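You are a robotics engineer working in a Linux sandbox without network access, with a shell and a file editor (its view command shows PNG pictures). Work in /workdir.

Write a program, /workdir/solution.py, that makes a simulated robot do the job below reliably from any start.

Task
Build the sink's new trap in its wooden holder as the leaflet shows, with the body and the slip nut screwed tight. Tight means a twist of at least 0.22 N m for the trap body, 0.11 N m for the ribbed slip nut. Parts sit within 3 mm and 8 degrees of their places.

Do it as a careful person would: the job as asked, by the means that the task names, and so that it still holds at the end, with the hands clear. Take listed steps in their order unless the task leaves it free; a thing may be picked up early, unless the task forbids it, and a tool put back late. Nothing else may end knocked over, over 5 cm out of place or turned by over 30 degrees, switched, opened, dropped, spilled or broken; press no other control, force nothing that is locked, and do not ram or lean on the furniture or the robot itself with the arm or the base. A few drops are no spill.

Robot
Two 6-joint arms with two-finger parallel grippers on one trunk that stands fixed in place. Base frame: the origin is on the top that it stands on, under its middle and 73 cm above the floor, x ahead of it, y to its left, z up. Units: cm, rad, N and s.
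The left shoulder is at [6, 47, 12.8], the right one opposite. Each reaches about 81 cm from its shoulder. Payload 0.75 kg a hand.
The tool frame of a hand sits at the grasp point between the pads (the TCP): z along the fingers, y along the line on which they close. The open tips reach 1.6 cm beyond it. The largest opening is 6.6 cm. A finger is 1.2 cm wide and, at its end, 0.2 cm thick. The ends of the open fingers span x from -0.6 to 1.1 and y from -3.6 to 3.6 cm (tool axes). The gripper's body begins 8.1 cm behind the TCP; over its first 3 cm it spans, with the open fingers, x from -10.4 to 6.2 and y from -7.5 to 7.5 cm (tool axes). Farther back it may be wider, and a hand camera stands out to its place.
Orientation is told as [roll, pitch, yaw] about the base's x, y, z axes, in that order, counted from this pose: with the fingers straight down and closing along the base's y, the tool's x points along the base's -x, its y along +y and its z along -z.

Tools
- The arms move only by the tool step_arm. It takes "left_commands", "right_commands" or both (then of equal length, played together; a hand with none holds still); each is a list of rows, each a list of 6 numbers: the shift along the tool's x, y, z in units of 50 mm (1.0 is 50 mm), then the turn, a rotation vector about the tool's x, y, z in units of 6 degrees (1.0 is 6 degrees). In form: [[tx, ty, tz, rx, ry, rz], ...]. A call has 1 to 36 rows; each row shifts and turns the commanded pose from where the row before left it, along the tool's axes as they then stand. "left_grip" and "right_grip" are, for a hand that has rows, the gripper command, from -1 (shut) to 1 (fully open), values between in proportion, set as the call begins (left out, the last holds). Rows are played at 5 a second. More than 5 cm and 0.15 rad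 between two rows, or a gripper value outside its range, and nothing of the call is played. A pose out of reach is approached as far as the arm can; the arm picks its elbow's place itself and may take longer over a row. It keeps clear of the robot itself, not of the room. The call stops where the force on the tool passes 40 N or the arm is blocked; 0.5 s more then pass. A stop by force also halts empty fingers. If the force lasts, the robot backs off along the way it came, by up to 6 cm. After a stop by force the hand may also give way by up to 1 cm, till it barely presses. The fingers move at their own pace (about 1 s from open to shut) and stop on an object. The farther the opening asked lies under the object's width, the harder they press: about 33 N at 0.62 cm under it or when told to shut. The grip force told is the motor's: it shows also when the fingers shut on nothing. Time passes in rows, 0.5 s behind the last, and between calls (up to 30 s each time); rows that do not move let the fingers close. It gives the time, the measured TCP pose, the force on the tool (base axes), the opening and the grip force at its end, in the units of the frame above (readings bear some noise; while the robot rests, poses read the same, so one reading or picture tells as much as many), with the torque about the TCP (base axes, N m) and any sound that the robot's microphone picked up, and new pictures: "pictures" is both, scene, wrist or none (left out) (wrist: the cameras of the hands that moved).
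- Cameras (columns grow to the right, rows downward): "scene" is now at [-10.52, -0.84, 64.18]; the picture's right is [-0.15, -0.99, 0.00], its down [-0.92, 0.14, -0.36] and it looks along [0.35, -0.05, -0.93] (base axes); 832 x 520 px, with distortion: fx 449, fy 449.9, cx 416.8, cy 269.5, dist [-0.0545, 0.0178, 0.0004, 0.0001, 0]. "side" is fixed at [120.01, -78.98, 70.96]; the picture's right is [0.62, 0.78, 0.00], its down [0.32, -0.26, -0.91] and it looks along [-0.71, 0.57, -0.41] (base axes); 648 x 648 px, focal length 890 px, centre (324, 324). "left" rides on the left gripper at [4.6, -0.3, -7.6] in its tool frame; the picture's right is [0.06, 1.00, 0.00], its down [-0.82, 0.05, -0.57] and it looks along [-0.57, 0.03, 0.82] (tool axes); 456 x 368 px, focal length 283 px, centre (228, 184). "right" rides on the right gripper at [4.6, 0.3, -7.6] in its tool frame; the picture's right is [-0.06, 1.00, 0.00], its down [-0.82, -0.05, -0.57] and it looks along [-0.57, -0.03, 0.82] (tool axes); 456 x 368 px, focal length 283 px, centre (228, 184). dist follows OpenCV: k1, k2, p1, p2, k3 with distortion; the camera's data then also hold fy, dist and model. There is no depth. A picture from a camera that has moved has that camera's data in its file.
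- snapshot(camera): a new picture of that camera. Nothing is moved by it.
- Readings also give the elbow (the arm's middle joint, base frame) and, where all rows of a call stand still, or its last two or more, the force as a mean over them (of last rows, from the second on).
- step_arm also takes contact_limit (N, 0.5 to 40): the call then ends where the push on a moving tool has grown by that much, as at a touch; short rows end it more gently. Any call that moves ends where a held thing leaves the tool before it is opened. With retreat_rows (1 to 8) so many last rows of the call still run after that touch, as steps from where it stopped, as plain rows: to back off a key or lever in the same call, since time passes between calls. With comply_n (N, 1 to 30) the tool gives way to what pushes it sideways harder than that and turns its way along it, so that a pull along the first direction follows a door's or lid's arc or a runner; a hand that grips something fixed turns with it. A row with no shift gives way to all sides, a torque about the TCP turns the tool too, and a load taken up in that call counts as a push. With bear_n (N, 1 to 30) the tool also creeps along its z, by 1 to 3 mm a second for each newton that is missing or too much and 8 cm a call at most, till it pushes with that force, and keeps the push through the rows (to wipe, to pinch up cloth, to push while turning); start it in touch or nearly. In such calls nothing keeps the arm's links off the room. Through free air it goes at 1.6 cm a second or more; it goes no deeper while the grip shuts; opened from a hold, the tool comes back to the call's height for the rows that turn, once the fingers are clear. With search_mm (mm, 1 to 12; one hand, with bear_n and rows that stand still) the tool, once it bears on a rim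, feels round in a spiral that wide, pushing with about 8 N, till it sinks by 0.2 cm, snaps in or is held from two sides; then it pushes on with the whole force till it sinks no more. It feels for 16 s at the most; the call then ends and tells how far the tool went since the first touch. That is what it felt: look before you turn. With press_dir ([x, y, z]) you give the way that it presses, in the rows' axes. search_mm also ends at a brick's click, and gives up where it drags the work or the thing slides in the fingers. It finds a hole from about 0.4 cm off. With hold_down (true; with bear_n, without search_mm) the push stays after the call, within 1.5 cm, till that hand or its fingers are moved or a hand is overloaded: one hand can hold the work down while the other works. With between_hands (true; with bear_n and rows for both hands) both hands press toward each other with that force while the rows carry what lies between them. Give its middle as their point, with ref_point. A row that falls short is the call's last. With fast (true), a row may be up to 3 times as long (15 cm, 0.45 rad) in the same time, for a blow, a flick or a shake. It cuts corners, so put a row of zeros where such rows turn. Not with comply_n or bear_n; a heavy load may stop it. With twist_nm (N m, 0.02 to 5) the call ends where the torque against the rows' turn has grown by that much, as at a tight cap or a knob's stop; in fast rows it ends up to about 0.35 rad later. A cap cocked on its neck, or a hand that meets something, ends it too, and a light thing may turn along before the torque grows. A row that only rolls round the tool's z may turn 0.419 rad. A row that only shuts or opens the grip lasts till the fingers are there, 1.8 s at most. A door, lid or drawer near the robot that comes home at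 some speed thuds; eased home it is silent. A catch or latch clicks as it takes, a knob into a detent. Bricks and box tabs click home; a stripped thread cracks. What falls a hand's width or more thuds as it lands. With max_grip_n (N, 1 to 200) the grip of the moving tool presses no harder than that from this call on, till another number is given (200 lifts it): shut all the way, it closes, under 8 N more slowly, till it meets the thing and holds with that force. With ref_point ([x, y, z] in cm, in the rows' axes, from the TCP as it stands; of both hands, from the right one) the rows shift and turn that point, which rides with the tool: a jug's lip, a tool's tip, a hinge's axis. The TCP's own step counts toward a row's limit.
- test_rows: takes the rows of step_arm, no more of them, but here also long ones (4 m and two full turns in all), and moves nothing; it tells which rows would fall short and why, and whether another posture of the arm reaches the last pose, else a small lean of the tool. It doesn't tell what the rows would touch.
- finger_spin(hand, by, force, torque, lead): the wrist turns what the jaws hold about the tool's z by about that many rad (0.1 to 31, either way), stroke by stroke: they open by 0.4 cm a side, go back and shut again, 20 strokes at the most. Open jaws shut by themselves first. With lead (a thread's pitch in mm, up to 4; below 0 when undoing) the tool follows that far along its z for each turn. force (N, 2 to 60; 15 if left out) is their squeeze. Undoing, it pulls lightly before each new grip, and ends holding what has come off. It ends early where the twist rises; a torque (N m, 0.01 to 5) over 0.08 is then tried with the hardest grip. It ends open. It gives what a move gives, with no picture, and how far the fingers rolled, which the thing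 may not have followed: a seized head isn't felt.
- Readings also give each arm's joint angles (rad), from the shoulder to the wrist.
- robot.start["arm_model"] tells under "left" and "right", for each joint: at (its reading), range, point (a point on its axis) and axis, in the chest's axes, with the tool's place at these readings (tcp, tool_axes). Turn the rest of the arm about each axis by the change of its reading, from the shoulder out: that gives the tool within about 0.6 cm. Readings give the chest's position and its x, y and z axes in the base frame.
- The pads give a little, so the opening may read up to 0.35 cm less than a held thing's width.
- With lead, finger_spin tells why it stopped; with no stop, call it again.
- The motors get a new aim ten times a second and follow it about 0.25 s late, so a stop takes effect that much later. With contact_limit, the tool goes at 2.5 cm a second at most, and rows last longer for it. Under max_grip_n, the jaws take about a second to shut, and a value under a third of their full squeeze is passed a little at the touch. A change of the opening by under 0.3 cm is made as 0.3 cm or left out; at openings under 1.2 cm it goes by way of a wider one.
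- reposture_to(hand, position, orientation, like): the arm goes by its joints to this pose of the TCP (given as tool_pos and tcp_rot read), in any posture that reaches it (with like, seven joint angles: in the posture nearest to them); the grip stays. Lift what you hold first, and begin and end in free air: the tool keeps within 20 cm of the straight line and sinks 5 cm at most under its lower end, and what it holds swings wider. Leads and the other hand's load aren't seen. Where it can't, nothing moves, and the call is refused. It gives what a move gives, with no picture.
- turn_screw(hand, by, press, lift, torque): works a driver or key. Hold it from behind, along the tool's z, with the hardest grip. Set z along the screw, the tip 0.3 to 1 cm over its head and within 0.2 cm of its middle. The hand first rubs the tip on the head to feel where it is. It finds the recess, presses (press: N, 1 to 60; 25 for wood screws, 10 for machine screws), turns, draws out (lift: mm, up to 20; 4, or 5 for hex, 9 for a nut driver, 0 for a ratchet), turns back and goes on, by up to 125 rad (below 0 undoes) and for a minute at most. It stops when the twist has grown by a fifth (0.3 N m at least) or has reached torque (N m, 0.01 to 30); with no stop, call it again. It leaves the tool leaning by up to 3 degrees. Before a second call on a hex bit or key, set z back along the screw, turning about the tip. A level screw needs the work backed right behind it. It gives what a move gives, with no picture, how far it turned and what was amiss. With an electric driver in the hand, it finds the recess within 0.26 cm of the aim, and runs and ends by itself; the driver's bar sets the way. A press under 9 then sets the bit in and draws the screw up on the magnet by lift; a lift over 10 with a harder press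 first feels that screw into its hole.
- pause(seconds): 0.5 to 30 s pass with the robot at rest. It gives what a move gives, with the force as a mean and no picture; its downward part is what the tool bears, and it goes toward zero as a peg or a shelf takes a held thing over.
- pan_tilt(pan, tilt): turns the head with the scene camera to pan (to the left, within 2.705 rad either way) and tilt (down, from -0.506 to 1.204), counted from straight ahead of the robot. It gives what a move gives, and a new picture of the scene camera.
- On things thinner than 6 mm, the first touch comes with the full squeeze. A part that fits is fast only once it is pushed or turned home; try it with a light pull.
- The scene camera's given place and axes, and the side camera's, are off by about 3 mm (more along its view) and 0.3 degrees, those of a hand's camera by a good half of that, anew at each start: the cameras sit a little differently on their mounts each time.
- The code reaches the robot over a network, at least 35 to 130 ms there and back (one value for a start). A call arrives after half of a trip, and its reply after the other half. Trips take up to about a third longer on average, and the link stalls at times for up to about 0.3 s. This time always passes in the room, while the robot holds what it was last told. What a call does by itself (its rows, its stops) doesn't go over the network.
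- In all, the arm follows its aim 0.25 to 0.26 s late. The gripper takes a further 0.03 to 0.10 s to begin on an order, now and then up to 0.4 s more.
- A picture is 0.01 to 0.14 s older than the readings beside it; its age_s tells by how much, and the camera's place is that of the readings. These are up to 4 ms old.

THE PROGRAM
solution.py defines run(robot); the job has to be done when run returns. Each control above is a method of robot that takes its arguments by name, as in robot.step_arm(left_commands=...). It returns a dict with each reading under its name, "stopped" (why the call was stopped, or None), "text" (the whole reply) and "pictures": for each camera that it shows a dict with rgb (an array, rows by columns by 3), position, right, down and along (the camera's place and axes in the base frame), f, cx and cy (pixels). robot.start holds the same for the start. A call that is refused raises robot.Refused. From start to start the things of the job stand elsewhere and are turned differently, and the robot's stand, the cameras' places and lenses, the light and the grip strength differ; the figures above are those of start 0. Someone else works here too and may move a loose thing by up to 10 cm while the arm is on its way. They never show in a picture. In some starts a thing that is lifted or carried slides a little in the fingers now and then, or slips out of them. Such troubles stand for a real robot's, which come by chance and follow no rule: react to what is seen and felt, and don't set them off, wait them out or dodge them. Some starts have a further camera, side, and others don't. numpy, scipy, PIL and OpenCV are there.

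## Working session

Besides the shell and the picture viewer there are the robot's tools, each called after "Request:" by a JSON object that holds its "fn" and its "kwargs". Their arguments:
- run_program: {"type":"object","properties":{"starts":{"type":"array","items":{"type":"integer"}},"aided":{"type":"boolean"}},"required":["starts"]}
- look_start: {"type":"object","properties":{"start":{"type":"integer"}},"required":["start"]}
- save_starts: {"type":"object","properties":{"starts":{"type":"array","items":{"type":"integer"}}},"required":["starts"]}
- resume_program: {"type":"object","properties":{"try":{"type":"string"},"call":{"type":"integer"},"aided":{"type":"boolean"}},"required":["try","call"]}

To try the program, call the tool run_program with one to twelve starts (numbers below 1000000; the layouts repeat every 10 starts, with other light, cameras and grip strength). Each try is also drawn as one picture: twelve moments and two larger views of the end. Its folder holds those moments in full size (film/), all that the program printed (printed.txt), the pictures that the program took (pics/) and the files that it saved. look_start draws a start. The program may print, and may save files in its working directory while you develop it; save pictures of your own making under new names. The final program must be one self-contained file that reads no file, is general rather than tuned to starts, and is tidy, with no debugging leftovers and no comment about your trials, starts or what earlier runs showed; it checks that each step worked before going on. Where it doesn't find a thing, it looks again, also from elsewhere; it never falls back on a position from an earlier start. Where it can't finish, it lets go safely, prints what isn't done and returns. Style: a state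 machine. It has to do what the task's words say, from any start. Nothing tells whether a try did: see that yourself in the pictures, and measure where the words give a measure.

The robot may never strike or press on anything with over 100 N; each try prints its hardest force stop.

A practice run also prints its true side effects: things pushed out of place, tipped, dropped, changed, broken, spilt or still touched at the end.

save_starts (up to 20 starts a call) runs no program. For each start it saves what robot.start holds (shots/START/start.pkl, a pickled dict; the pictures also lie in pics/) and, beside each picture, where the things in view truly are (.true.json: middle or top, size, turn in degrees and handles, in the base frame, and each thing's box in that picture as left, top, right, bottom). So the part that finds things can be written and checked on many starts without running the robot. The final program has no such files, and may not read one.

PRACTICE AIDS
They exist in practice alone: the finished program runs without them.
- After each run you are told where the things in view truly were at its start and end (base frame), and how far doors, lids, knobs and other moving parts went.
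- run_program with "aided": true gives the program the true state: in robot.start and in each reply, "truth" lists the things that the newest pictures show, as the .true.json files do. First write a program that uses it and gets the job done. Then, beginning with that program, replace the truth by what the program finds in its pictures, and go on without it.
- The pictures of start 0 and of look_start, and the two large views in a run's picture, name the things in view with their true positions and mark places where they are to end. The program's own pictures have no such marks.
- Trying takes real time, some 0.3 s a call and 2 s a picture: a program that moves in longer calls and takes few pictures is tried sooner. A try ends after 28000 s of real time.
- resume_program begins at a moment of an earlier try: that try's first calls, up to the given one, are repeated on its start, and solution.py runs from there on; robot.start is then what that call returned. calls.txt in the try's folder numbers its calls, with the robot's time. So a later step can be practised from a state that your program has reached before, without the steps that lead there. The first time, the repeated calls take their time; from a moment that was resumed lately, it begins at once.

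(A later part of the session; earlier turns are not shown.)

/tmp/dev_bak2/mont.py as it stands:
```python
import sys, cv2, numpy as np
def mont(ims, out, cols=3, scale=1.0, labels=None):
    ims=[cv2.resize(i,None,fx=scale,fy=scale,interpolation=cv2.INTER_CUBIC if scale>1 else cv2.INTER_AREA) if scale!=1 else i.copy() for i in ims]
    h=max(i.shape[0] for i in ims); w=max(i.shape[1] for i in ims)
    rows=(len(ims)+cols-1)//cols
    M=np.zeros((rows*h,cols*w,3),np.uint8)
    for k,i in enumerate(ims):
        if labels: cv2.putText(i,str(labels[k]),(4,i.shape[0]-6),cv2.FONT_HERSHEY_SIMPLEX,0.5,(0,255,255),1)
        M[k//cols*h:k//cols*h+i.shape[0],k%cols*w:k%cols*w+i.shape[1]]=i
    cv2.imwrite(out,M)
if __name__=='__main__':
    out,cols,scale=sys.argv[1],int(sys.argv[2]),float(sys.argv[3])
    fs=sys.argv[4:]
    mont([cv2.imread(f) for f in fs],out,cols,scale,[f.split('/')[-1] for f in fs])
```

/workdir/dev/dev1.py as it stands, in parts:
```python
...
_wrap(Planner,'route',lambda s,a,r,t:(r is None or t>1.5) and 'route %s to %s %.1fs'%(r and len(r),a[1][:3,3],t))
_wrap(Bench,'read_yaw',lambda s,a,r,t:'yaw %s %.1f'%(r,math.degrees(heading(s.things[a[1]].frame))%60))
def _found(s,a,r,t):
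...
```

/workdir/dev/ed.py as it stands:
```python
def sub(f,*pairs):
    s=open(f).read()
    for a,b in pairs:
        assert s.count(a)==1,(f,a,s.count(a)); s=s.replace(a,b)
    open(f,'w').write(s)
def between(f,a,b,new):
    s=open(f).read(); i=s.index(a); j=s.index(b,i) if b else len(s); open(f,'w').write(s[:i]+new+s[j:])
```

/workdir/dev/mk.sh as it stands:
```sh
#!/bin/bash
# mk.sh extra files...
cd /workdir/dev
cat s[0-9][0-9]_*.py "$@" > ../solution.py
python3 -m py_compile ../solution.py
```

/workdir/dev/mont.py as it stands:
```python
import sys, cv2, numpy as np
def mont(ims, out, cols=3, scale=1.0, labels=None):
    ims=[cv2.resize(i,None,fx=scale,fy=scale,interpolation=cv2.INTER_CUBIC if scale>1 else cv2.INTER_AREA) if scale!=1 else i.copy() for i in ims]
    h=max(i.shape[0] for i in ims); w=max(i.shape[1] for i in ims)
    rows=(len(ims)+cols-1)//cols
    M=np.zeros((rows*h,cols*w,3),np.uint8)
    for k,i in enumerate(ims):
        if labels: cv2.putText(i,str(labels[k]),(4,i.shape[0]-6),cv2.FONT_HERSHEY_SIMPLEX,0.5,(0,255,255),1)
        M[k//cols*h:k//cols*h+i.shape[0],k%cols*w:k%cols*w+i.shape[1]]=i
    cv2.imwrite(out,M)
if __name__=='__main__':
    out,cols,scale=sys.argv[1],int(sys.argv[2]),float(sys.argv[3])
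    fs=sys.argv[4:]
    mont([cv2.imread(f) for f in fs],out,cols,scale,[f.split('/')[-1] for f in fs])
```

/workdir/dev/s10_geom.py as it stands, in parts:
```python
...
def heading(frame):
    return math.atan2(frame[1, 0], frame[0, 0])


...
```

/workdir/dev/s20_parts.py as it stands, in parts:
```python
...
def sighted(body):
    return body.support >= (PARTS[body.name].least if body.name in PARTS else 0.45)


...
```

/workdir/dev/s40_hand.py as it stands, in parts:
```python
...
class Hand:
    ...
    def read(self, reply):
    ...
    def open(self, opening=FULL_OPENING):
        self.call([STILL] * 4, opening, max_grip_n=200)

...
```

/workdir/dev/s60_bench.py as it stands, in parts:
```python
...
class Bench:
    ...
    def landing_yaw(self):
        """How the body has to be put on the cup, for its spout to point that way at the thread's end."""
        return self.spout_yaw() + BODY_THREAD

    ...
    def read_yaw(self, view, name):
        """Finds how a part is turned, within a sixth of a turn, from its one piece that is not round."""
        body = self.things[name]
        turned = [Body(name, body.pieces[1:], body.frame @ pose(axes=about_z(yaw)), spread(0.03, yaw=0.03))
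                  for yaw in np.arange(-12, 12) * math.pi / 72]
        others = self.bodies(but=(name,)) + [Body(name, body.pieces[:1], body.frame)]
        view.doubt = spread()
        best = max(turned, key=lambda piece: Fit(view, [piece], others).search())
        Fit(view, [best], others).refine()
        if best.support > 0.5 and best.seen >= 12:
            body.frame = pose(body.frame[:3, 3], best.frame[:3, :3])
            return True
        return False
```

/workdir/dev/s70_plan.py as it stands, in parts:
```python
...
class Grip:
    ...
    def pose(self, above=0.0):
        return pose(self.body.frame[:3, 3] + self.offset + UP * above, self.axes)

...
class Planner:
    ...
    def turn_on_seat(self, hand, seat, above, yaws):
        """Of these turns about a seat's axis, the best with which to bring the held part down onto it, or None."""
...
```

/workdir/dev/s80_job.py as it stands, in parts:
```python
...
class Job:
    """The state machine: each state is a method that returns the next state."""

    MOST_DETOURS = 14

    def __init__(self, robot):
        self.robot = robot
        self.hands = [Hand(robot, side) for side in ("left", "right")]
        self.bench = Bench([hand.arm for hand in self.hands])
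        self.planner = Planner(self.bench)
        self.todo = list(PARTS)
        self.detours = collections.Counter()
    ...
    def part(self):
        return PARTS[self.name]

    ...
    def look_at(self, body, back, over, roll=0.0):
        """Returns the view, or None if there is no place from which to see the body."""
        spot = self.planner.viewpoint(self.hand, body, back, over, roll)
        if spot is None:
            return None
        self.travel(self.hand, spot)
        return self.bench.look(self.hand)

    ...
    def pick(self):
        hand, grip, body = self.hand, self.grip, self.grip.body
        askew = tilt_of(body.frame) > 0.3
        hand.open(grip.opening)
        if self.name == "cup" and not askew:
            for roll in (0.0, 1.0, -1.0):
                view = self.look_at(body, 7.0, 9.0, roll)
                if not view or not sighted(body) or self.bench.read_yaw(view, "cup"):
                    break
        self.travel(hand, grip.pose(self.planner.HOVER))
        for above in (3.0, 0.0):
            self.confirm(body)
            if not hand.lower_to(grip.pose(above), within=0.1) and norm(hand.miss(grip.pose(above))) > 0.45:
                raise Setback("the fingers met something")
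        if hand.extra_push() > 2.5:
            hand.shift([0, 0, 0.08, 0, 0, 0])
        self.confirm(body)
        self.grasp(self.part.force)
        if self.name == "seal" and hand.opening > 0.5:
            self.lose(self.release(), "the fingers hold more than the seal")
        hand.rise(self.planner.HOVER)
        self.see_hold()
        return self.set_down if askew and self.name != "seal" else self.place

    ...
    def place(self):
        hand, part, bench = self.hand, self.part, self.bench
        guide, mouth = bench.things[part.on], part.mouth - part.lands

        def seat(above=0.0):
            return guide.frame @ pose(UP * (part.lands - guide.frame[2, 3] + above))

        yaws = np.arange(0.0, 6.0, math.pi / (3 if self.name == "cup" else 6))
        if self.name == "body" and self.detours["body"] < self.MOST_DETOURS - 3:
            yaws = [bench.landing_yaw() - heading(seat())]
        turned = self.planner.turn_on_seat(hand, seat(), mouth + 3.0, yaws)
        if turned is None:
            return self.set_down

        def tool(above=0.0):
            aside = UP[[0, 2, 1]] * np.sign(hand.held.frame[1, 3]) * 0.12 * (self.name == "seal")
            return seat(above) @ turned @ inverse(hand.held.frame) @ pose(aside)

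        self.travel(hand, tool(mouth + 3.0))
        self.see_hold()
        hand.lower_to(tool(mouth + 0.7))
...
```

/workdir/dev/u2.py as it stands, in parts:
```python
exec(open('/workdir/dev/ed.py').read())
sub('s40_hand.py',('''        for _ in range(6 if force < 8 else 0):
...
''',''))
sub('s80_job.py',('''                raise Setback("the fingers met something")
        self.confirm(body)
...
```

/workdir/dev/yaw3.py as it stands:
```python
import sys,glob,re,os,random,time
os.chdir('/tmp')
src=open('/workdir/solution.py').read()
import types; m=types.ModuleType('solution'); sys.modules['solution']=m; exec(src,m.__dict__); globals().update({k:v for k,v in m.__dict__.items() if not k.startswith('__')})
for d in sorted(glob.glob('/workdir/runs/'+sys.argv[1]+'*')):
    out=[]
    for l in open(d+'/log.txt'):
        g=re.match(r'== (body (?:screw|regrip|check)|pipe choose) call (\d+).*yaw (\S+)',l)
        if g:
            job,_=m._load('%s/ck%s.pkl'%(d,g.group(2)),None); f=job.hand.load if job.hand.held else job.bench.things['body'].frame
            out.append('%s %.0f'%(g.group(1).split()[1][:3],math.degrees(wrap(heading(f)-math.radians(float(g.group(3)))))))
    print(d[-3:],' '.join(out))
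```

Request:
{"fn": "run_program", "kwargs": {"starts": [160,161,162,163,164,165,166,167,168,169], "aided": true}}

```text
start 160: the program ran to its end; ended at 664 s after 435 calls; force stops 0; side effects: none; picture: runs/084_start160/film.png
truly, at the start (base frame, cm): trap cup middle [21.3, -7.7, 3.0], turned -168.0 degrees; black seal middle [-4.6, -18.8, 1.4], turned 80.0 degrees; inlet pipe middle [6.2, -20.0, 3.8], turned -115.0 degrees; red washer middle [19.6, 4.9, 0.4], turned -85.0 degrees; steel waste fitting middle [16.3, 13.8, 2.0], turned -174.0 degrees; trap body middle [20.0, -24.9, 3.4], turned -121.0 degrees; ribbed slip nut middle [22.0, 22.8, 1.2], turned 107.0 degrees; seal rest middle [-4.6, -18.8, 0.6], turned 80.0 degrees
truly, at the end (base frame, cm): trap cup middle [9.0, -10.0, 3.6], turned -152.0 degrees; black seal middle [9.0, -10.0, 5.4], turned -14.0 degrees; inlet pipe middle [9.0, -10.0, 13.9], turned -111.0 degrees; red washer middle [9.0, -10.0, 12.8], turned -84.0 degrees; steel waste fitting middle [9.0, -10.0, 18.0], turned -175.0 degrees; trap body middle [9.0, -8.7, 9.0], turned 91.0 degrees; ribbed slip nut middle [9.0, -10.0, 12.4], turned 94.0 degrees; seal rest middle [-4.6, -18.9, 0.6], turned 80.0 degrees
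body: twist 0.43 N m
nut: twist 0.42 N m

start 161: the program ran to its end; ended at 714 s after 453 calls; force stops 0; side effects: none; picture: runs/084_start161/film.png
truly, at the start (base frame, cm): trap cup middle [4.5, 11.6, 3.0], turned -155.0 degrees; black seal middle [16.1, 28.0, 1.4], turned -59.0 degrees; inlet pipe middle [15.2, 14.5, 3.8], turned -157.0 degrees; red washer middle [10.1, -10.2, 0.4], turned 46.0 degrees; steel waste fitting middle [7.0, -18.3, 2.0], turned -90.0 degrees; trap body middle [27.1, 45.0, 3.4], turned 58.0 degrees; ribbed slip nut middle [19.2, -14.9, 1.2], turned 44.0 degrees; trap leaflet middle [37.6, 14.2, 13.3], turned -91.0 degrees; seal rest middle [16.1, 28.0, 0.6], turned -59.0 degrees
truly, at the end (base frame, cm): trap cup middle [16.0, 5.0, 3.6], turned -153.0 degrees; black seal middle [16.0, 5.0, 5.4], turned -4.0 degrees; inlet pipe middle [16.0, 5.0, 13.9], turned -158.0 degrees; red washer middle [16.0, 5.0, 12.8], turned 43.0 degrees; steel waste fitting middle [16.0, 5.0, 18.0], turned -90.0 degrees; trap body middle [16.0, 3.7, 9.0], turned -91.0 degrees; ribbed slip nut middle [16.0, 5.0, 12.4], turned 17.0 degrees; seal rest middle [16.0, 28.0, 0.6], turned -59.0 degrees; trap leaflet middle [37.6, 14.2, 13.3], turned -91.0 degrees
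setback while at pick (body): it is not where it was seen
body: twist 0.35 N m
nut: twist 0.35 N m

start 162: the program ran to its end; ended at 722 s after 467 calls; force stops 0; side effects: none; picture: runs/084_start162/film.png
truly, at the start (base frame, cm): trap cup middle [21.5, 21.4, 3.0], turned -66.0 degrees; black seal middle [20.1, 33.6, 1.4], turned -100.0 degrees; inlet pipe middle [23.1, -7.6, 3.8], turned -167.0 degrees; red washer middle [2.8, 22.1, 0.4], turned 19.0 degrees; steel waste fitting middle [15.6, -29.1, 2.0], turned -6.0 degrees; trap body middle [4.4, 30.7, 3.4], turned -10.0 degrees; ribbed slip nut middle [4.5, -22.9, 1.2], turned 102.0 degrees; trap leaflet middle [40.7, 12.9, 13.3], turned -86.0 degrees; seal rest middle [20.1, 33.6, 0.6], turned -100.0 degrees
truly, at the end (base frame, cm): trap cup middle [11.0, 10.0, 3.6], turned -93.0 degrees; black seal middle [11.0, 10.0, 5.4], turned -165.0 degrees; inlet pipe middle [11.0, 10.0, 13.9], turned -170.0 degrees; red washer middle [11.0, 10.0, 12.8], turned -20.0 degrees; steel waste fitting middle [11.0, 10.1, 18.0], turned -67.0 degrees; trap body middle [11.0, 8.7, 9.0], turned -92.0 degrees; ribbed slip nut middle [11.0, 10.0, 12.4], turned 104.0 degrees; seal rest middle [20.0, 33.6, 0.6], turned -100.0 degrees; trap leaflet middle [40.7, 12.9, 13.3], turned -86.0 degrees
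body: twist 0.43 N m
setback while at pick (washer): it is not where it was seen
nut: twist 0.38 N m

start 163: the program ran to its end; ended at 706 s after 437 calls; force stops 0; side effects: none; picture: runs/084_start163/film.png
truly, at the start (base frame, cm): trap cup middle [10.3, 32.3, 3.0], turned 32.0 degrees; black seal middle [14.7, 21.6, 1.4], turned -74.0 degrees; inlet pipe middle [28.4, -3.9, 3.8], turned -33.0 degrees; red washer middle [3.7, -23.0, 0.4], turned -175.0 degrees; steel waste fitting middle [7.1, 8.3, 2.0], turned -96.0 degrees; trap body middle [30.1, 12.2, 3.4], turned 54.0 degrees; ribbed slip nut middle [19.4, -28.3, 1.2], turned 127.0 degrees; trap leaflet middle [49.5, 8.7, 13.3], turned -89.0 degrees; seal rest middle [14.7, 21.6, 0.6], turned -74.0 degrees
truly, at the end (base frame, cm): trap cup middle [16.0, 5.0, 3.6], turned 27.0 degrees; black seal middle [16.0, 4.9, 5.4], turned -168.0 degrees; inlet pipe middle [16.0, 5.0, 13.9], turned -60.0 degrees; red washer middle [16.0, 5.0, 12.8], turned 158.0 degrees; steel waste fitting middle [16.0, 5.1, 18.0], turned -91.0 degrees; trap body middle [16.1, 3.7, 9.0], turned -86.0 degrees; ribbed slip nut middle [16.0, 5.0, 12.4], turned 138.0 degrees; seal rest middle [14.7, 21.7, 0.6], turned -74.0 degrees; trap leaflet middle [49.5, 8.7, 13.3], turned -89.0 degrees
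body: twist 0.38 N m
nut: twist 0.37 N m

start 164: the program ran to its end; ended at 644 s after 427 calls; force stops 0; side effects: none; picture: runs/084_start164/film.png
truly, at the start (base frame, cm): trap cup middle [8.4, 10.6, 3.0], turned -116.0 degrees; black seal middle [10.4, 25.3, 1.4], turned -89.0 degrees; inlet pipe middle [0.0, -10.3, 3.8], turned -172.0 degrees; red washer middle [22.6, -21.1, 0.4], turned 119.0 degrees; steel waste fitting middle [13.4, -16.0, 2.0], turned -144.0 degrees; trap body middle [-3.3, 12.9, 3.4], turned -121.0 degrees; ribbed slip nut middle [2.0, -31.0, 1.2], turned 101.0 degrees; seal rest middle [10.4, 25.3, 0.6], turned -89.0 degrees; trap leaflet middle [39.4, -2.7, 13.3], turned -89.0 degrees
truly, at the end (base frame, cm): trap cup middle [11.0, 0.0, 3.6], turned -93.0 degrees; black seal middle [11.0, 0.0, 5.4], turned 178.0 degrees; inlet pipe middle [11.0, 0.0, 13.9], turned -144.0 degrees; red washer middle [11.0, 0.0, 12.8], turned 117.0 degrees; steel waste fitting middle [11.0, 0.1, 18.0], turned -113.0 degrees; trap body middle [11.0, -1.3, 9.0], turned -91.0 degrees; ribbed slip nut middle [11.0, 0.0, 12.4], turned 47.0 degrees; seal rest middle [10.4, 25.4, 0.6], turned -89.0 degrees; trap leaflet middle [39.4, -2.7, 13.3], turned -89.0 degrees
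body: twist 0.38 N m
nut: twist 0.39 N m

start 165: the program ran to its end; ended at 708 s after 448 calls; force stops 0; side effects: none; picture: runs/084_start165/film.png
truly, at the start (base frame, cm): trap cup middle [9.6, 21.5, 3.0], turned -162.0 degrees; black seal middle [20.1, 22.5, 1.4], turned -107.0 degrees; inlet pipe middle [25.5, 11.3, 3.8], turned -170.0 degrees; red washer middle [3.6, 8.9, 0.4], turned -69.0 degrees; steel waste fitting middle [4.7, -17.6, 2.0], turned 114.0 degrees; trap body middle [-0.9, 20.3, 3.4], turned -25.0 degrees; ribbed slip nut middle [20.2, -19.1, 1.2], turned -155.0 degrees; trap leaflet middle [39.1, 13.1, 13.3], turned -91.0 degrees; seal rest middle [20.1, 22.5, 0.6], turned -107.0 degrees
truly, at the end (base frame, cm): trap cup middle [16.0, 5.0, 3.6], turned -153.0 degrees; black seal middle [16.0, 4.9, 5.4], turned -172.0 degrees; inlet pipe middle [16.0, 5.0, 13.9], turned -174.0 degrees; red washer middle [16.0, 5.0, 12.8], turned 22.0 degrees; steel waste fitting middle [16.0, 5.0, 18.0], turned 112.0 degrees; trap body middle [16.0, 3.7, 9.0], turned -92.0 degrees; ribbed slip nut middle [16.0, 5.0, 12.4], turned -153.0 degrees; seal rest middle [20.0, 22.6, 0.6], turned -108.0 degrees; trap leaflet middle [39.1, 13.1, 13.3], turned -91.0 degrees
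body: twist 0.45 N m
setback while at pick (washer): it is not where it was seen
nut: twist 0.35 N m

start 166: the program ran to its end; ended at 986 s after 602 calls; force stops 0; side effects: none; picture: runs/084_start166/film.png
truly, at the start (base frame, cm): trap cup middle [22.9, -7.6, 3.0], turned -85.0 degrees; black seal middle [5.2, -11.1, 1.4], turned 54.0 degrees; inlet pipe middle [14.4, 33.6, 3.8], turned -76.0 degrees; red washer middle [11.9, 22.4, 0.4], turned -9.0 degrees; steel waste fitting middle [23.0, 22.0, 2.0], turned -167.0 degrees; trap body middle [20.3, -18.4, 3.4], turned 73.0 degrees; ribbed slip nut middle [23.4, 5.3, 1.2], turned 40.0 degrees
truly, at the end (base frame, cm): trap cup middle [9.0, 10.0, 3.6], turned 87.0 degrees; black seal middle [9.0, 9.9, 5.4], turned 19.0 degrees; inlet pipe middle [9.0, 9.9, 13.9], turned -112.0 degrees; red washer middle [9.0, 9.9, 12.8], turned -13.0 degrees; steel waste fitting middle [9.0, 9.9, 18.0], turned 164.0 degrees; trap body middle [9.0, 11.3, 9.0], turned 90.0 degrees; ribbed slip nut middle [9.0, 10.0, 12.4], turned -16.0 degrees; seal rest middle [5.2, -11.1, 0.6], turned 55.0 degrees
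setback while at pick (cup): the fingers are empty
setback while at pick (cup): the fingers are empty
setback while at pick (body): the fingers are empty
body: twist 0.37 N m
nut: twist 0.34 N m

start 167: the program ran to its end; ended at 727 s after 443 calls; force stops 0; side effects: none; picture: runs/084_start167/film.png
truly, at the start (base frame, cm): trap cup middle [24.9, -27.8, 3.0], turned -67.0 degrees; black seal middle [15.0, -29.1, 1.4], turned 81.0 degrees; inlet pipe middle [16.8, -19.4, 3.8], turned -154.0 degrees; red washer middle [27.6, -0.7, 0.4], turned 39.0 degrees; steel waste fitting middle [24.5, 18.7, 2.0], turned 140.0 degrees; trap body middle [1.1, -12.8, 3.4], turned 167.0 degrees; ribbed slip nut middle [5.7, 27.2, 1.2], turned 89.0 degrees; seal rest middle [15.0, -29.1, 0.6], turned 81.0 degrees
truly, at the end (base frame, cm): trap cup middle [14.0, -5.0, 3.6], turned -33.0 degrees; black seal middle [14.0, -5.0, 5.4], turned 169.0 degrees; inlet pipe middle [14.0, -5.0, 13.9], turned -156.0 degrees; red washer middle [14.0, -5.0, 12.8], turned 40.0 degrees; steel waste fitting middle [14.0, -5.1, 18.0], turned 110.0 degrees; trap body middle [14.0, -3.7, 9.0], turned 90.0 degrees; ribbed slip nut middle [14.0, -5.0, 12.4], turned 66.0 degrees; seal rest middle [15.0, -29.2, 0.6], turned 81.0 degrees
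setback while at pick (body): it is not where it was seen
body: twist 0.38 N m
nut: twist 0.35 N m

start 168: the program ran to its end; ended at 675 s after 433 calls; force stops 0; side effects: none; picture: runs/084_start168/film.png
truly, at the start (base frame, cm): trap cup middle [3.2, -21.6, 3.0], turned 41.0 degrees; black seal middle [31.4, 8.3, 1.4], turned -106.0 degrees; inlet pipe middle [25.0, -16.0, 3.8], turned -75.0 degrees; red washer middle [19.0, -22.8, 0.4], turned -14.0 degrees; steel waste fitting middle [29.1, -25.2, 2.0], turned 151.0 degrees; trap body middle [7.1, 23.2, 3.4], turned -51.0 degrees; ribbed slip nut middle [25.1, -40.4, 1.2], turned 34.0 degrees; seal rest middle [31.4, 8.3, 0.6], turned -106.0 degrees; trap leaflet middle [48.4, 2.3, 13.3], turned -86.0 degrees
truly, at the end (base frame, cm): trap cup middle [16.0, -5.0, 3.6], turned 27.0 degrees; black seal middle [16.0, -5.0, 5.4], turned -170.0 degrees; inlet pipe middle [16.0, -4.9, 13.9], turned -46.0 degrees; red washer middle [16.0, -5.0, 12.8], turned 18.0 degrees; steel waste fitting middle [16.0, -4.9, 18.0], turned -177.0 degrees; trap body middle [16.0, -6.3, 9.0], turned -91.0 degrees; ribbed slip nut middle [16.0, -5.0, 12.4], turned 85.0 degrees; seal rest middle [31.4, 8.3, 0.6], turned -106.0 degrees
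body: twist 0.47 N m
nut: twist 0.39 N m

start 169: the program ran to its end; ended at 750 s after 458 calls; force stops 0; side effects: none; picture: runs/084_start169/film.png
truly, at the start (base frame, cm): trap cup middle [24.7, -25.4, 3.0], turned 0.0 degrees; black seal middle [4.6, -25.9, 1.4], turned 51.0 degrees; inlet pipe middle [19.0, 20.2, 3.8], turned 0.0 degrees; red washer middle [8.5, 23.0, 0.4], turned -15.0 degrees; steel waste fitting middle [30.2, -7.7, 2.0], turned -149.0 degrees; trap body middle [31.3, -46.4, 3.4], turned 48.0 degrees; ribbed slip nut middle [28.1, 11.0, 1.2], turned -151.0 degrees; seal rest middle [4.6, -25.9, 0.6], turned 51.0 degrees
truly, at the end (base frame, cm): trap cup middle [14.0, -5.0, 3.6], turned 27.0 degrees; black seal middle [14.0, -5.0, 5.4], turned -15.0 degrees; inlet pipe middle [14.0, -5.0, 13.9], turned -6.0 degrees; red washer middle [14.0, -5.0, 12.8], turned -25.0 degrees; steel waste fitting middle [14.0, -5.0, 18.0], turned -126.0 degrees; trap body middle [14.2, -3.7, 9.0], turned 82.0 degrees; ribbed slip nut middle [14.0, -5.0, 12.4], turned 149.0 degrees; seal rest middle [4.7, -25.9, 0.6], turned 51.0 degrees
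body: twist 0.37 N m
nut: twist 0.35 N m
```

```bash
cd /workdir/dev; python3 yaw3.py 084; cd ../runs; sed -n '/== body pick/,/== pipe choose/p' 084_start169/log.txt | grep -v "move\|rise\|lower" | cut -c1-220 | head -60; grep -h "^== \(nut\|end\|fitting\) choose" 084_start169/log.txt;  grep -B3 -A4 "left the tool" 084_start166/log.txt | cut -c1-200
```

```text
160 scr -1 reg -0 scr -0 reg -2 scr -1 reg -1 scr 1 che 0 cho 0
161 scr -1 reg -1 scr -1 reg -1 scr 0 reg -0 scr 0 che -4 cho -1
162 scr -1 reg -0 scr 1 reg 0 scr -1 reg -0 scr 0 che -2 cho -0
163 scr -3 reg -3 scr 1 reg 1 scr 1 reg -0 scr 1 che -1 cho 0
164 scr -0 reg 0 scr 1 reg 2 scr -0 reg -1 scr 3 reg 3 scr 0 che -6 cho 0
165 scr 1 reg 0 scr 1 reg 0 scr 0 reg 0 scr 1 che -0 cho 0
166 reg -1 scr -1 reg -0 scr -1 reg -1 scr -1 reg -2 scr -0 che -6 cho -0
167 scr -1 reg -0 scr -0 reg 0 scr 1 reg 0 scr 1 che -7 cho -0
168 reg -1 scr -1 reg 0 scr 0 reg -1 scr -0 reg 0 scr 3 che 2 cho 1
169 scr 7 reg 7 scr 8 reg 7 scr 8 reg 8 scr 8 che -6 cho 0
== body pick call 99 t 154 real 234 cpu 26 right est [ 30.98 -47.24   0.  ] 0.0deg true [31.3, -46.4, 3.4] yaw 48.0 tilt 0
   look 22 r body 0.89/202 | d 3.6mm 0.5deg 0.2s
   look 23 r body 0.88/235 | d 0.5mm 0.2deg 0.1s
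   look 24 r body 0.91/292 | d 0.1mm 0.1deg 0.1s
      shut w3.94
   look 25 r [body 0.85/245 at [0.04 0.02 6.66] ax [-0.1 -0.4]]  | d 0.0mm 0.0deg 0.1s
== body place call 117 t 189 real 270 cpu 27 right  true [31.3, -46.0, 9.9] yaw 48.0 tilt 1
   look 26 r [body 0.87/246 at [0.04 0.02 6.66] ax [-0.1 -0.4]] holder 0.79/102 nut 0.83/12 cup 0.83/35 seal 0.85/47 | d 1.6mm 0.2deg 0.3s
   look 27 r [body 0.85/247 at [0.04 0.02 6.66] ax [-0.1 -0.4]] holder 0.85/113 cup 0.88/33 seal 0.95/44 | d 0.8mm 0.1deg 0.3s
      land (-0.4 -0.2 6.4|1) (-0.1 0.4 5.3|2) (-0.3 -0.4 2.4|2) (-0.0 0.0 1.1|4) (0.0 0.1 1.1|7)
== body screw call 132 t 216 real 311 cpu 27 right  true [14.1, -6.2, 9.8] yaw -86.0 tilt 0
      roll 1.20 -> -0.12 T0.08 F9.8 [14.55 -4.59  6.3 ]
      roll 1.20 -> -1.32 T0.10 F8.5 [14.65 -4.64  6.21]
      roll 1.08 -> -2.40 T0.09 F6.0 [14.56 -4.66  6.15]
== body regrip call 135 t 224 real 323 cpu 28 right  true [14.4, -3.8, 9.6] yaw 75.0 tilt 0
   look 28 r holder 0.84/168 rest 0.94/51 cup 0.85/34 seal 0.84/43 body 0.89/274 | d 1.0mm 0.2deg 0.4s
      shut w3.98
== body screw call 144 t 240 real 341 cpu 28 right  true [14.3, -3.7, 9.6] yaw 75.0 tilt 0
      roll 1.20 -> 1.21 T0.09 F6.6 [14.52 -4.71  6.17]
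      roll 1.20 -> 0.01 T0.12 F3.8 [14.59 -4.64  6.1 ]
      roll 1.20 -> -1.19 T0.08 F8.1 [14.73 -4.71  6.  ]
      roll 1.20 -> -2.39 T0.09 F3.4 [14.63 -4.83  5.94]
== body regrip call 148 t 251 real 363 cpu 28 right  true [12.8, -4.6, 9.4] yaw 162.0 tilt 0
   look 29 r holder 0.88/165 rest 0.92/51 cup 0.91/43 seal 0.88/56 body 0.84/278 | d 0.4mm 0.2deg 0.4s
      shut w4.00
== body screw call 157 t 266 real 380 cpu 29 right  true [12.7, -4.6, 9.4] yaw 162.0 tilt 0
      roll 1.20 -> 1.22 T0.08 F5.4 [14.5  -4.57  5.91]
      roll 1.20 -> 0.02 T0.09 F5.0 [14.65 -4.51  5.82]
      roll 1.20 -> -1.19 T0.09 F5.2 [14.69 -4.7   5.77]
      roll 1.20 -> -2.39 T0.03 F4.6 [14.63 -4.84  5.72]
== body regrip call 161 t 280 real 410 cpu 29 right  true [13.5, -6.3, 9.1] yaw -113.0 tilt 1
   look 30 r holder 0.92/143 rest 0.92/51 cup 0.90/42 seal 0.89/54 body 0.82/271 | d 0.2mm 0.2deg 0.4s
      shut w4.00
== body screw call 170 t 295 real 426 cpu 29 right  true [13.5, -6.2, 9.1] yaw -113.0 tilt 0
      roll 1.20 -> 1.22 T0.07 F0.0 [14.53 -4.68  5.73]
      roll 1.20 -> 0.02 T0.10 F0.9 [14.61 -4.7   5.68]
      STOP 173 stopped in row 9 (right hand): the torque grew by the amount asked; the commanded pose is now the measured one
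      roll 1.20 -> -0.43 T-0.05 F-0.1 [14.51 -4.81  5.65]
      roll 0.03 -> -0.45 T0.03 F0.6 [14.53 -4.8   5.65]
      roll 0.03 -> -0.47 T0.13 F0.1 [14.53 -4.79  5.65]
      roll 0.03 -> -0.49 T0.42 F1.4 [14.57 -4.75  5.65]
      roll 0.03 -> -0.51 T0.41 F1.1 [14.57 -4.72  5.65]
      roll 0.03 -> -0.54 T0.41 F-0.7 [14.54 -4.79  5.65]
      roll 0.03 -> -0.56 T0.38 F-1.9 [14.52 -4.79  5.65]
      roll 0.03 -> -0.58 T0.34 F0.4 [14.5  -4.79  5.65]
      roll 0.03 -> -0.62 T0.25 F0.5 [14.52 -4.76  5.65]
      roll 0.03 -> -0.64 T0.15 F-0.6 [14.5  -4.75  5.65]
      roll 0.03 -> -0.66 T0.32 F0.9 [14.51 -4.75  5.65]
      roll 0.03 -> -0.68 T0.40 F2.3 [14.54 -4.7   5.64]
      roll 0.03 -> -0.71 T0.46 F-1.2 [14.52 -4.74  5.65]
!! body: twist 0.37 N m
== body check call 185 t 316 real 464 cpu 30 right  true [14.1, -3.7, 9.0] yaw 83.0 tilt 0
   look 31 r holder 0.87/137 nut 0.84/116 cup 0.79/39 seal 0.83/29 body 0.85/239 | d 0.2mm 0.4deg 0.3s
      yaw True 23.3
== pipe choose call 188 t 320 real 468 cpu 30 right est [0.02 0.03 5.63] 0.2deg true [14.2, -3.7, 9.0] yaw 83.0 tilt 0
== nut choose call 280 t 454 real 636 cpu 39 left est [-0.01  0.03 12.41] 0.3deg true [14.0, -5.0, 12.8] yaw -23.0 tilt 0
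== fitting choose call 405 t 673 real 934 cpu 46 right est [-0.07  0.   11.23] 0.3deg true [14.0, -5.0, 12.4] yaw 149.0 tilt 0
== end choose call 453 t 738 real 1021 cpu 50 right est [-0.03  0.03 16.12] 0.2deg true [14.0, -5.0, 18.0] yaw -126.0 tilt 0
      lower [ 0.1 -0.6 -2. ] mm F1.8 
   look 8 r cup 0.91/318 fitting 0.74/80 nut 0.89/169 | d 0.2mm 0.1deg 0.2s
      shut w5.67
      STOP 35 stopped in row 6 (right hand): the held thing left the tool; the commanded pose is now the measured one
      move r reach 43 z 12 roll -0.0 sag [0. 0. 0.] [0. 0. 0.] miss [0.5 0.7 1.4]
      rise 6.5 reach 43: [ 0.6 -0.2 66.4] [ 0.  -0.4 -0.2]
!! setback while at pick (cup): the fingers are empty
== cup recover call 35 t 66 real 118 cpu 19 right est [22.73 -7.76  0.  ] 0.0deg true [25.9, -8.9, 2.9] yaw -111.0 tilt 68
--
      lower [-0.6  0.3  0.7] mm F3.1 
   look 23 r rest 0.79/19 cup 0.93/307 | d 0.1mm 0.0deg 0.2s
      shut w5.69
      STOP 98 stopped in row 6 (right hand): the held thing left the tool; the commanded pose is now the measured one
      move r reach 26 z 13 roll -0.1 sag [0. 0. 0.] [0. 0. 0.] miss [-1.2  0.5  1.1]
      rise 6.5 reach 25: [ 0.5  0.8 66.1] [ 0.2 -0.4 -0.1]
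!! setback while at pick (cup): the fingers are empty
== cup recover call 98 t 175 real 252 cpu 43 right est [ -3.01 -24.     0.  ] 0.0deg true [2.5, -21.6, 2.9] yaw -70.0 tilt 90
--
      lower [-0.1 -0.1  0.1] mm F2.2 
   look 56 r body 0.92/313 | d 0.4mm 0.1deg 0.1s
      shut w3.96
      STOP 261 stopped in row 6 (right hand): the held thing left the tool; the commanded pose is now the measured one
      move r reach 31 z 13 roll 2.5 sag [0. 0. 0.] [0. 0. 0.] miss [-0.2 -0.6 -0.4]
      rise 6.5 reach 31: [-0.6 -0.1 64.6] [-0.   0.   0.2]
!! setback while at pick (body): the fingers are empty
== body recover call 261 t 423 real 550 cpu 74 right est [ 19.6  -19.94   0.  ] 0.0deg true [19.2, -21.6, 3.4] yaw 76.0 tilt 0
```

```bash
cd /workdir/runs/084_start169; python3 ../../dev/mont.py /workdir/v/m.jpg 3 0.6 o022*.jpg o023*.jpg o024*.jpg o025*.jpg o026*.jpg o028*.jpg; grep "^      scan" log.txt | cut -c1-300
```

```text
      scan 1 -> holder [14.5 -4.7 -0. ] 0.70 rest [  5.  -25.7   0. ] 0.52 washer [ 9.  23.5  0. ] 0.79 cup [ 25.2 -25.2   0. ] 0.75 seal [  5.  -25.6   1.2] 0.81 fitting [30.7 -7.4  0. ] 0.73 body [ 31.  -47.2   0. ] 0.68 nut [28.7 11.4 -0. ] 0.75 pipe [19.5 20.6 -0. ] 0.65 13.1s
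```

View /workdir/v/m.jpg

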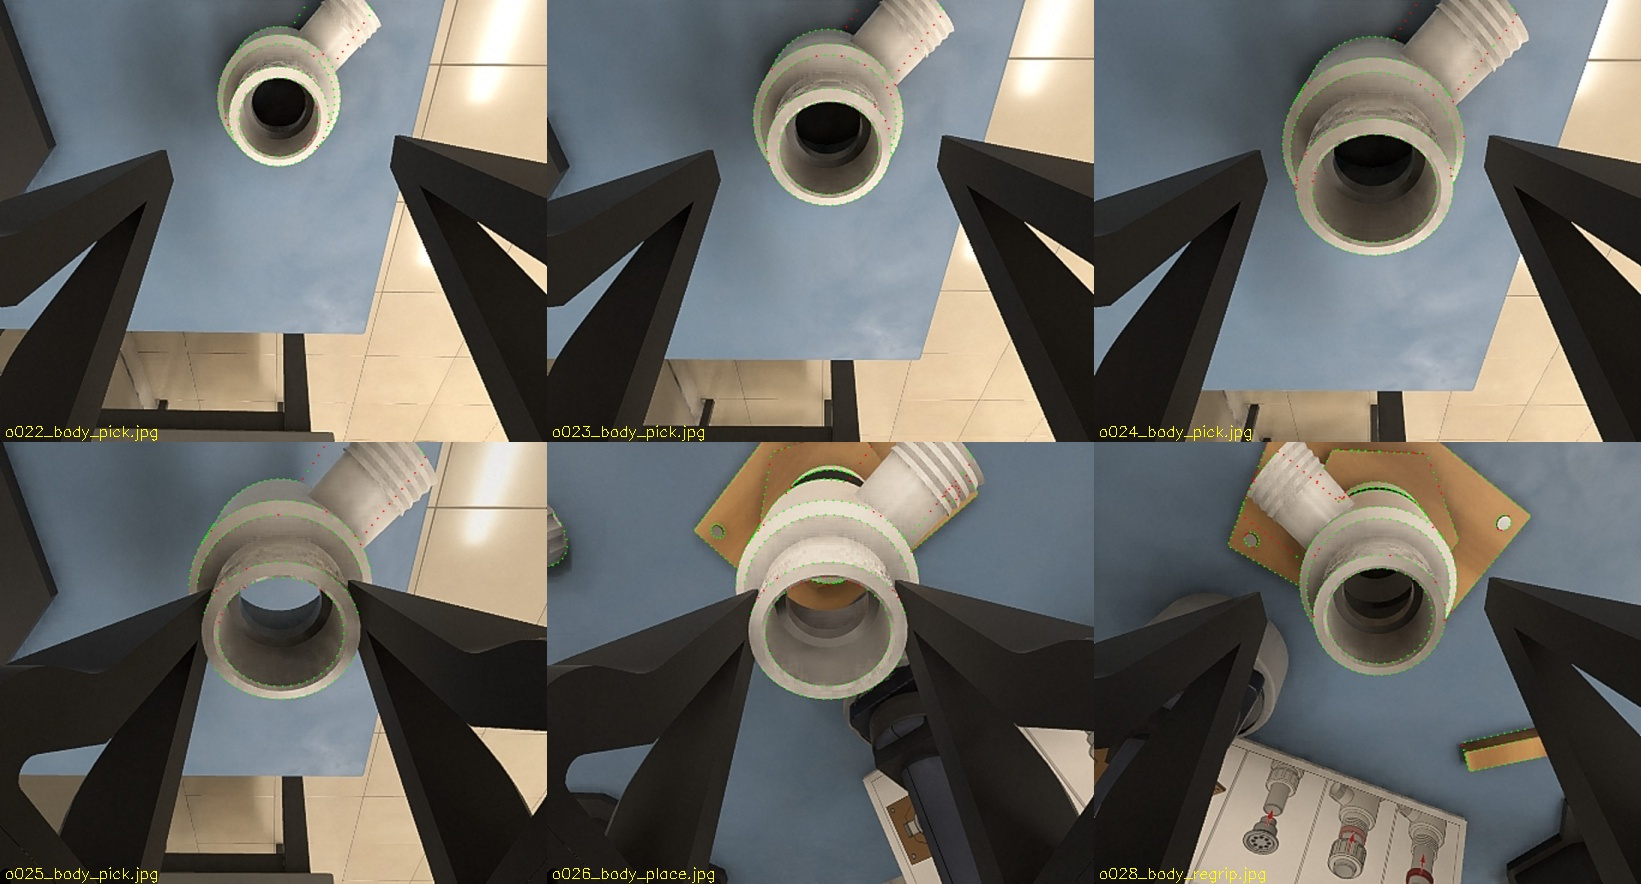

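```bash
cd /workdir/dev; python3 - <<'E'
exec(open('/workdir/dev/ed.py').read())
sub('s60_bench.py',
('''            body.frame = pose(body.frame[:3, 3], best.frame[:3, :3])
''','''            body.frame = pose(body.frame[:3, 3], best.frame[:3, :3])
            body.doubt = block_diag(body.doubt[:5, :5], 0.01 ** 2)
'''))
sub('s80_job.py',
('''        if self.name == "cup" and not askew:
            for roll in (0.0, 1.0, -1.0):
                view = self.look_at(body, 7.0, 9.0, roll)
                if not view or not sighted(body) or self.bench.read_yaw(view, "cup"):
''','''        if self.name in ("cup", "body") and not askew:
            for roll in (0.0, 1.0, -1.0):
                view = self.look_at(body, 7.0, self.part.height + 3.0, roll)
                if not view or not sighted(body) or self.bench.read_yaw(view, self.name):
'''),
("MOST_DETOURS = 14","MOST_DETOURS = 20"),
('''        yaws = np.arange(0.0, 6.0, math.pi / (3 if self.name == "cup" else 6))
        if self.name == "body" and self.detours["body"] < self.MOST_DETOURS - 3:
            yaws = [bench.landing_yaw() - heading(seat())]
        turned = self.planner.turn_on_seat(hand, seat(), mouth + 3.0, yaws)
        if turned is None:
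''','''        fitting = np.arange(0.0, 6.0, math.pi / (3 if self.name == "cup" else 6))
        wanted = [bench.landing_yaw() - heading(seat())] if self.name == "body" else fitting
        turned = self.planner.turn_on_seat(hand, seat(), mouth + 3.0, wanted)
        if turned is None and self.detours[self.name] > 5:
            turned = self.planner.turn_on_seat(hand, seat(), mouth + 3.0, fitting)
        if turned is None:
'''.replace('fitting','possible')))
sub('dev1.py',("math.degrees(heading(s.things[a[1]].frame))%60))","math.degrees(heading(s.things[a[1]].frame))%(60 if a[1]=='cup' else 360)))"))
E
cat > patch.py <<'E'
E
rm patch.py; sed -n '/^def _drop/,/^def run/p' dev1.py | head -3; echo "pipe_choose setback 30" > stop.txt; echo "body:ABD" > drops.txt; ./mk.sh dev0.py dev1.py
```

```text
def _drop(job,mode,rng):
    hand=job.hand; part=job.part; p=hand.pose; frac=rng.uniform(0.35,0.9); way=None
    if mode in 'BC':
```

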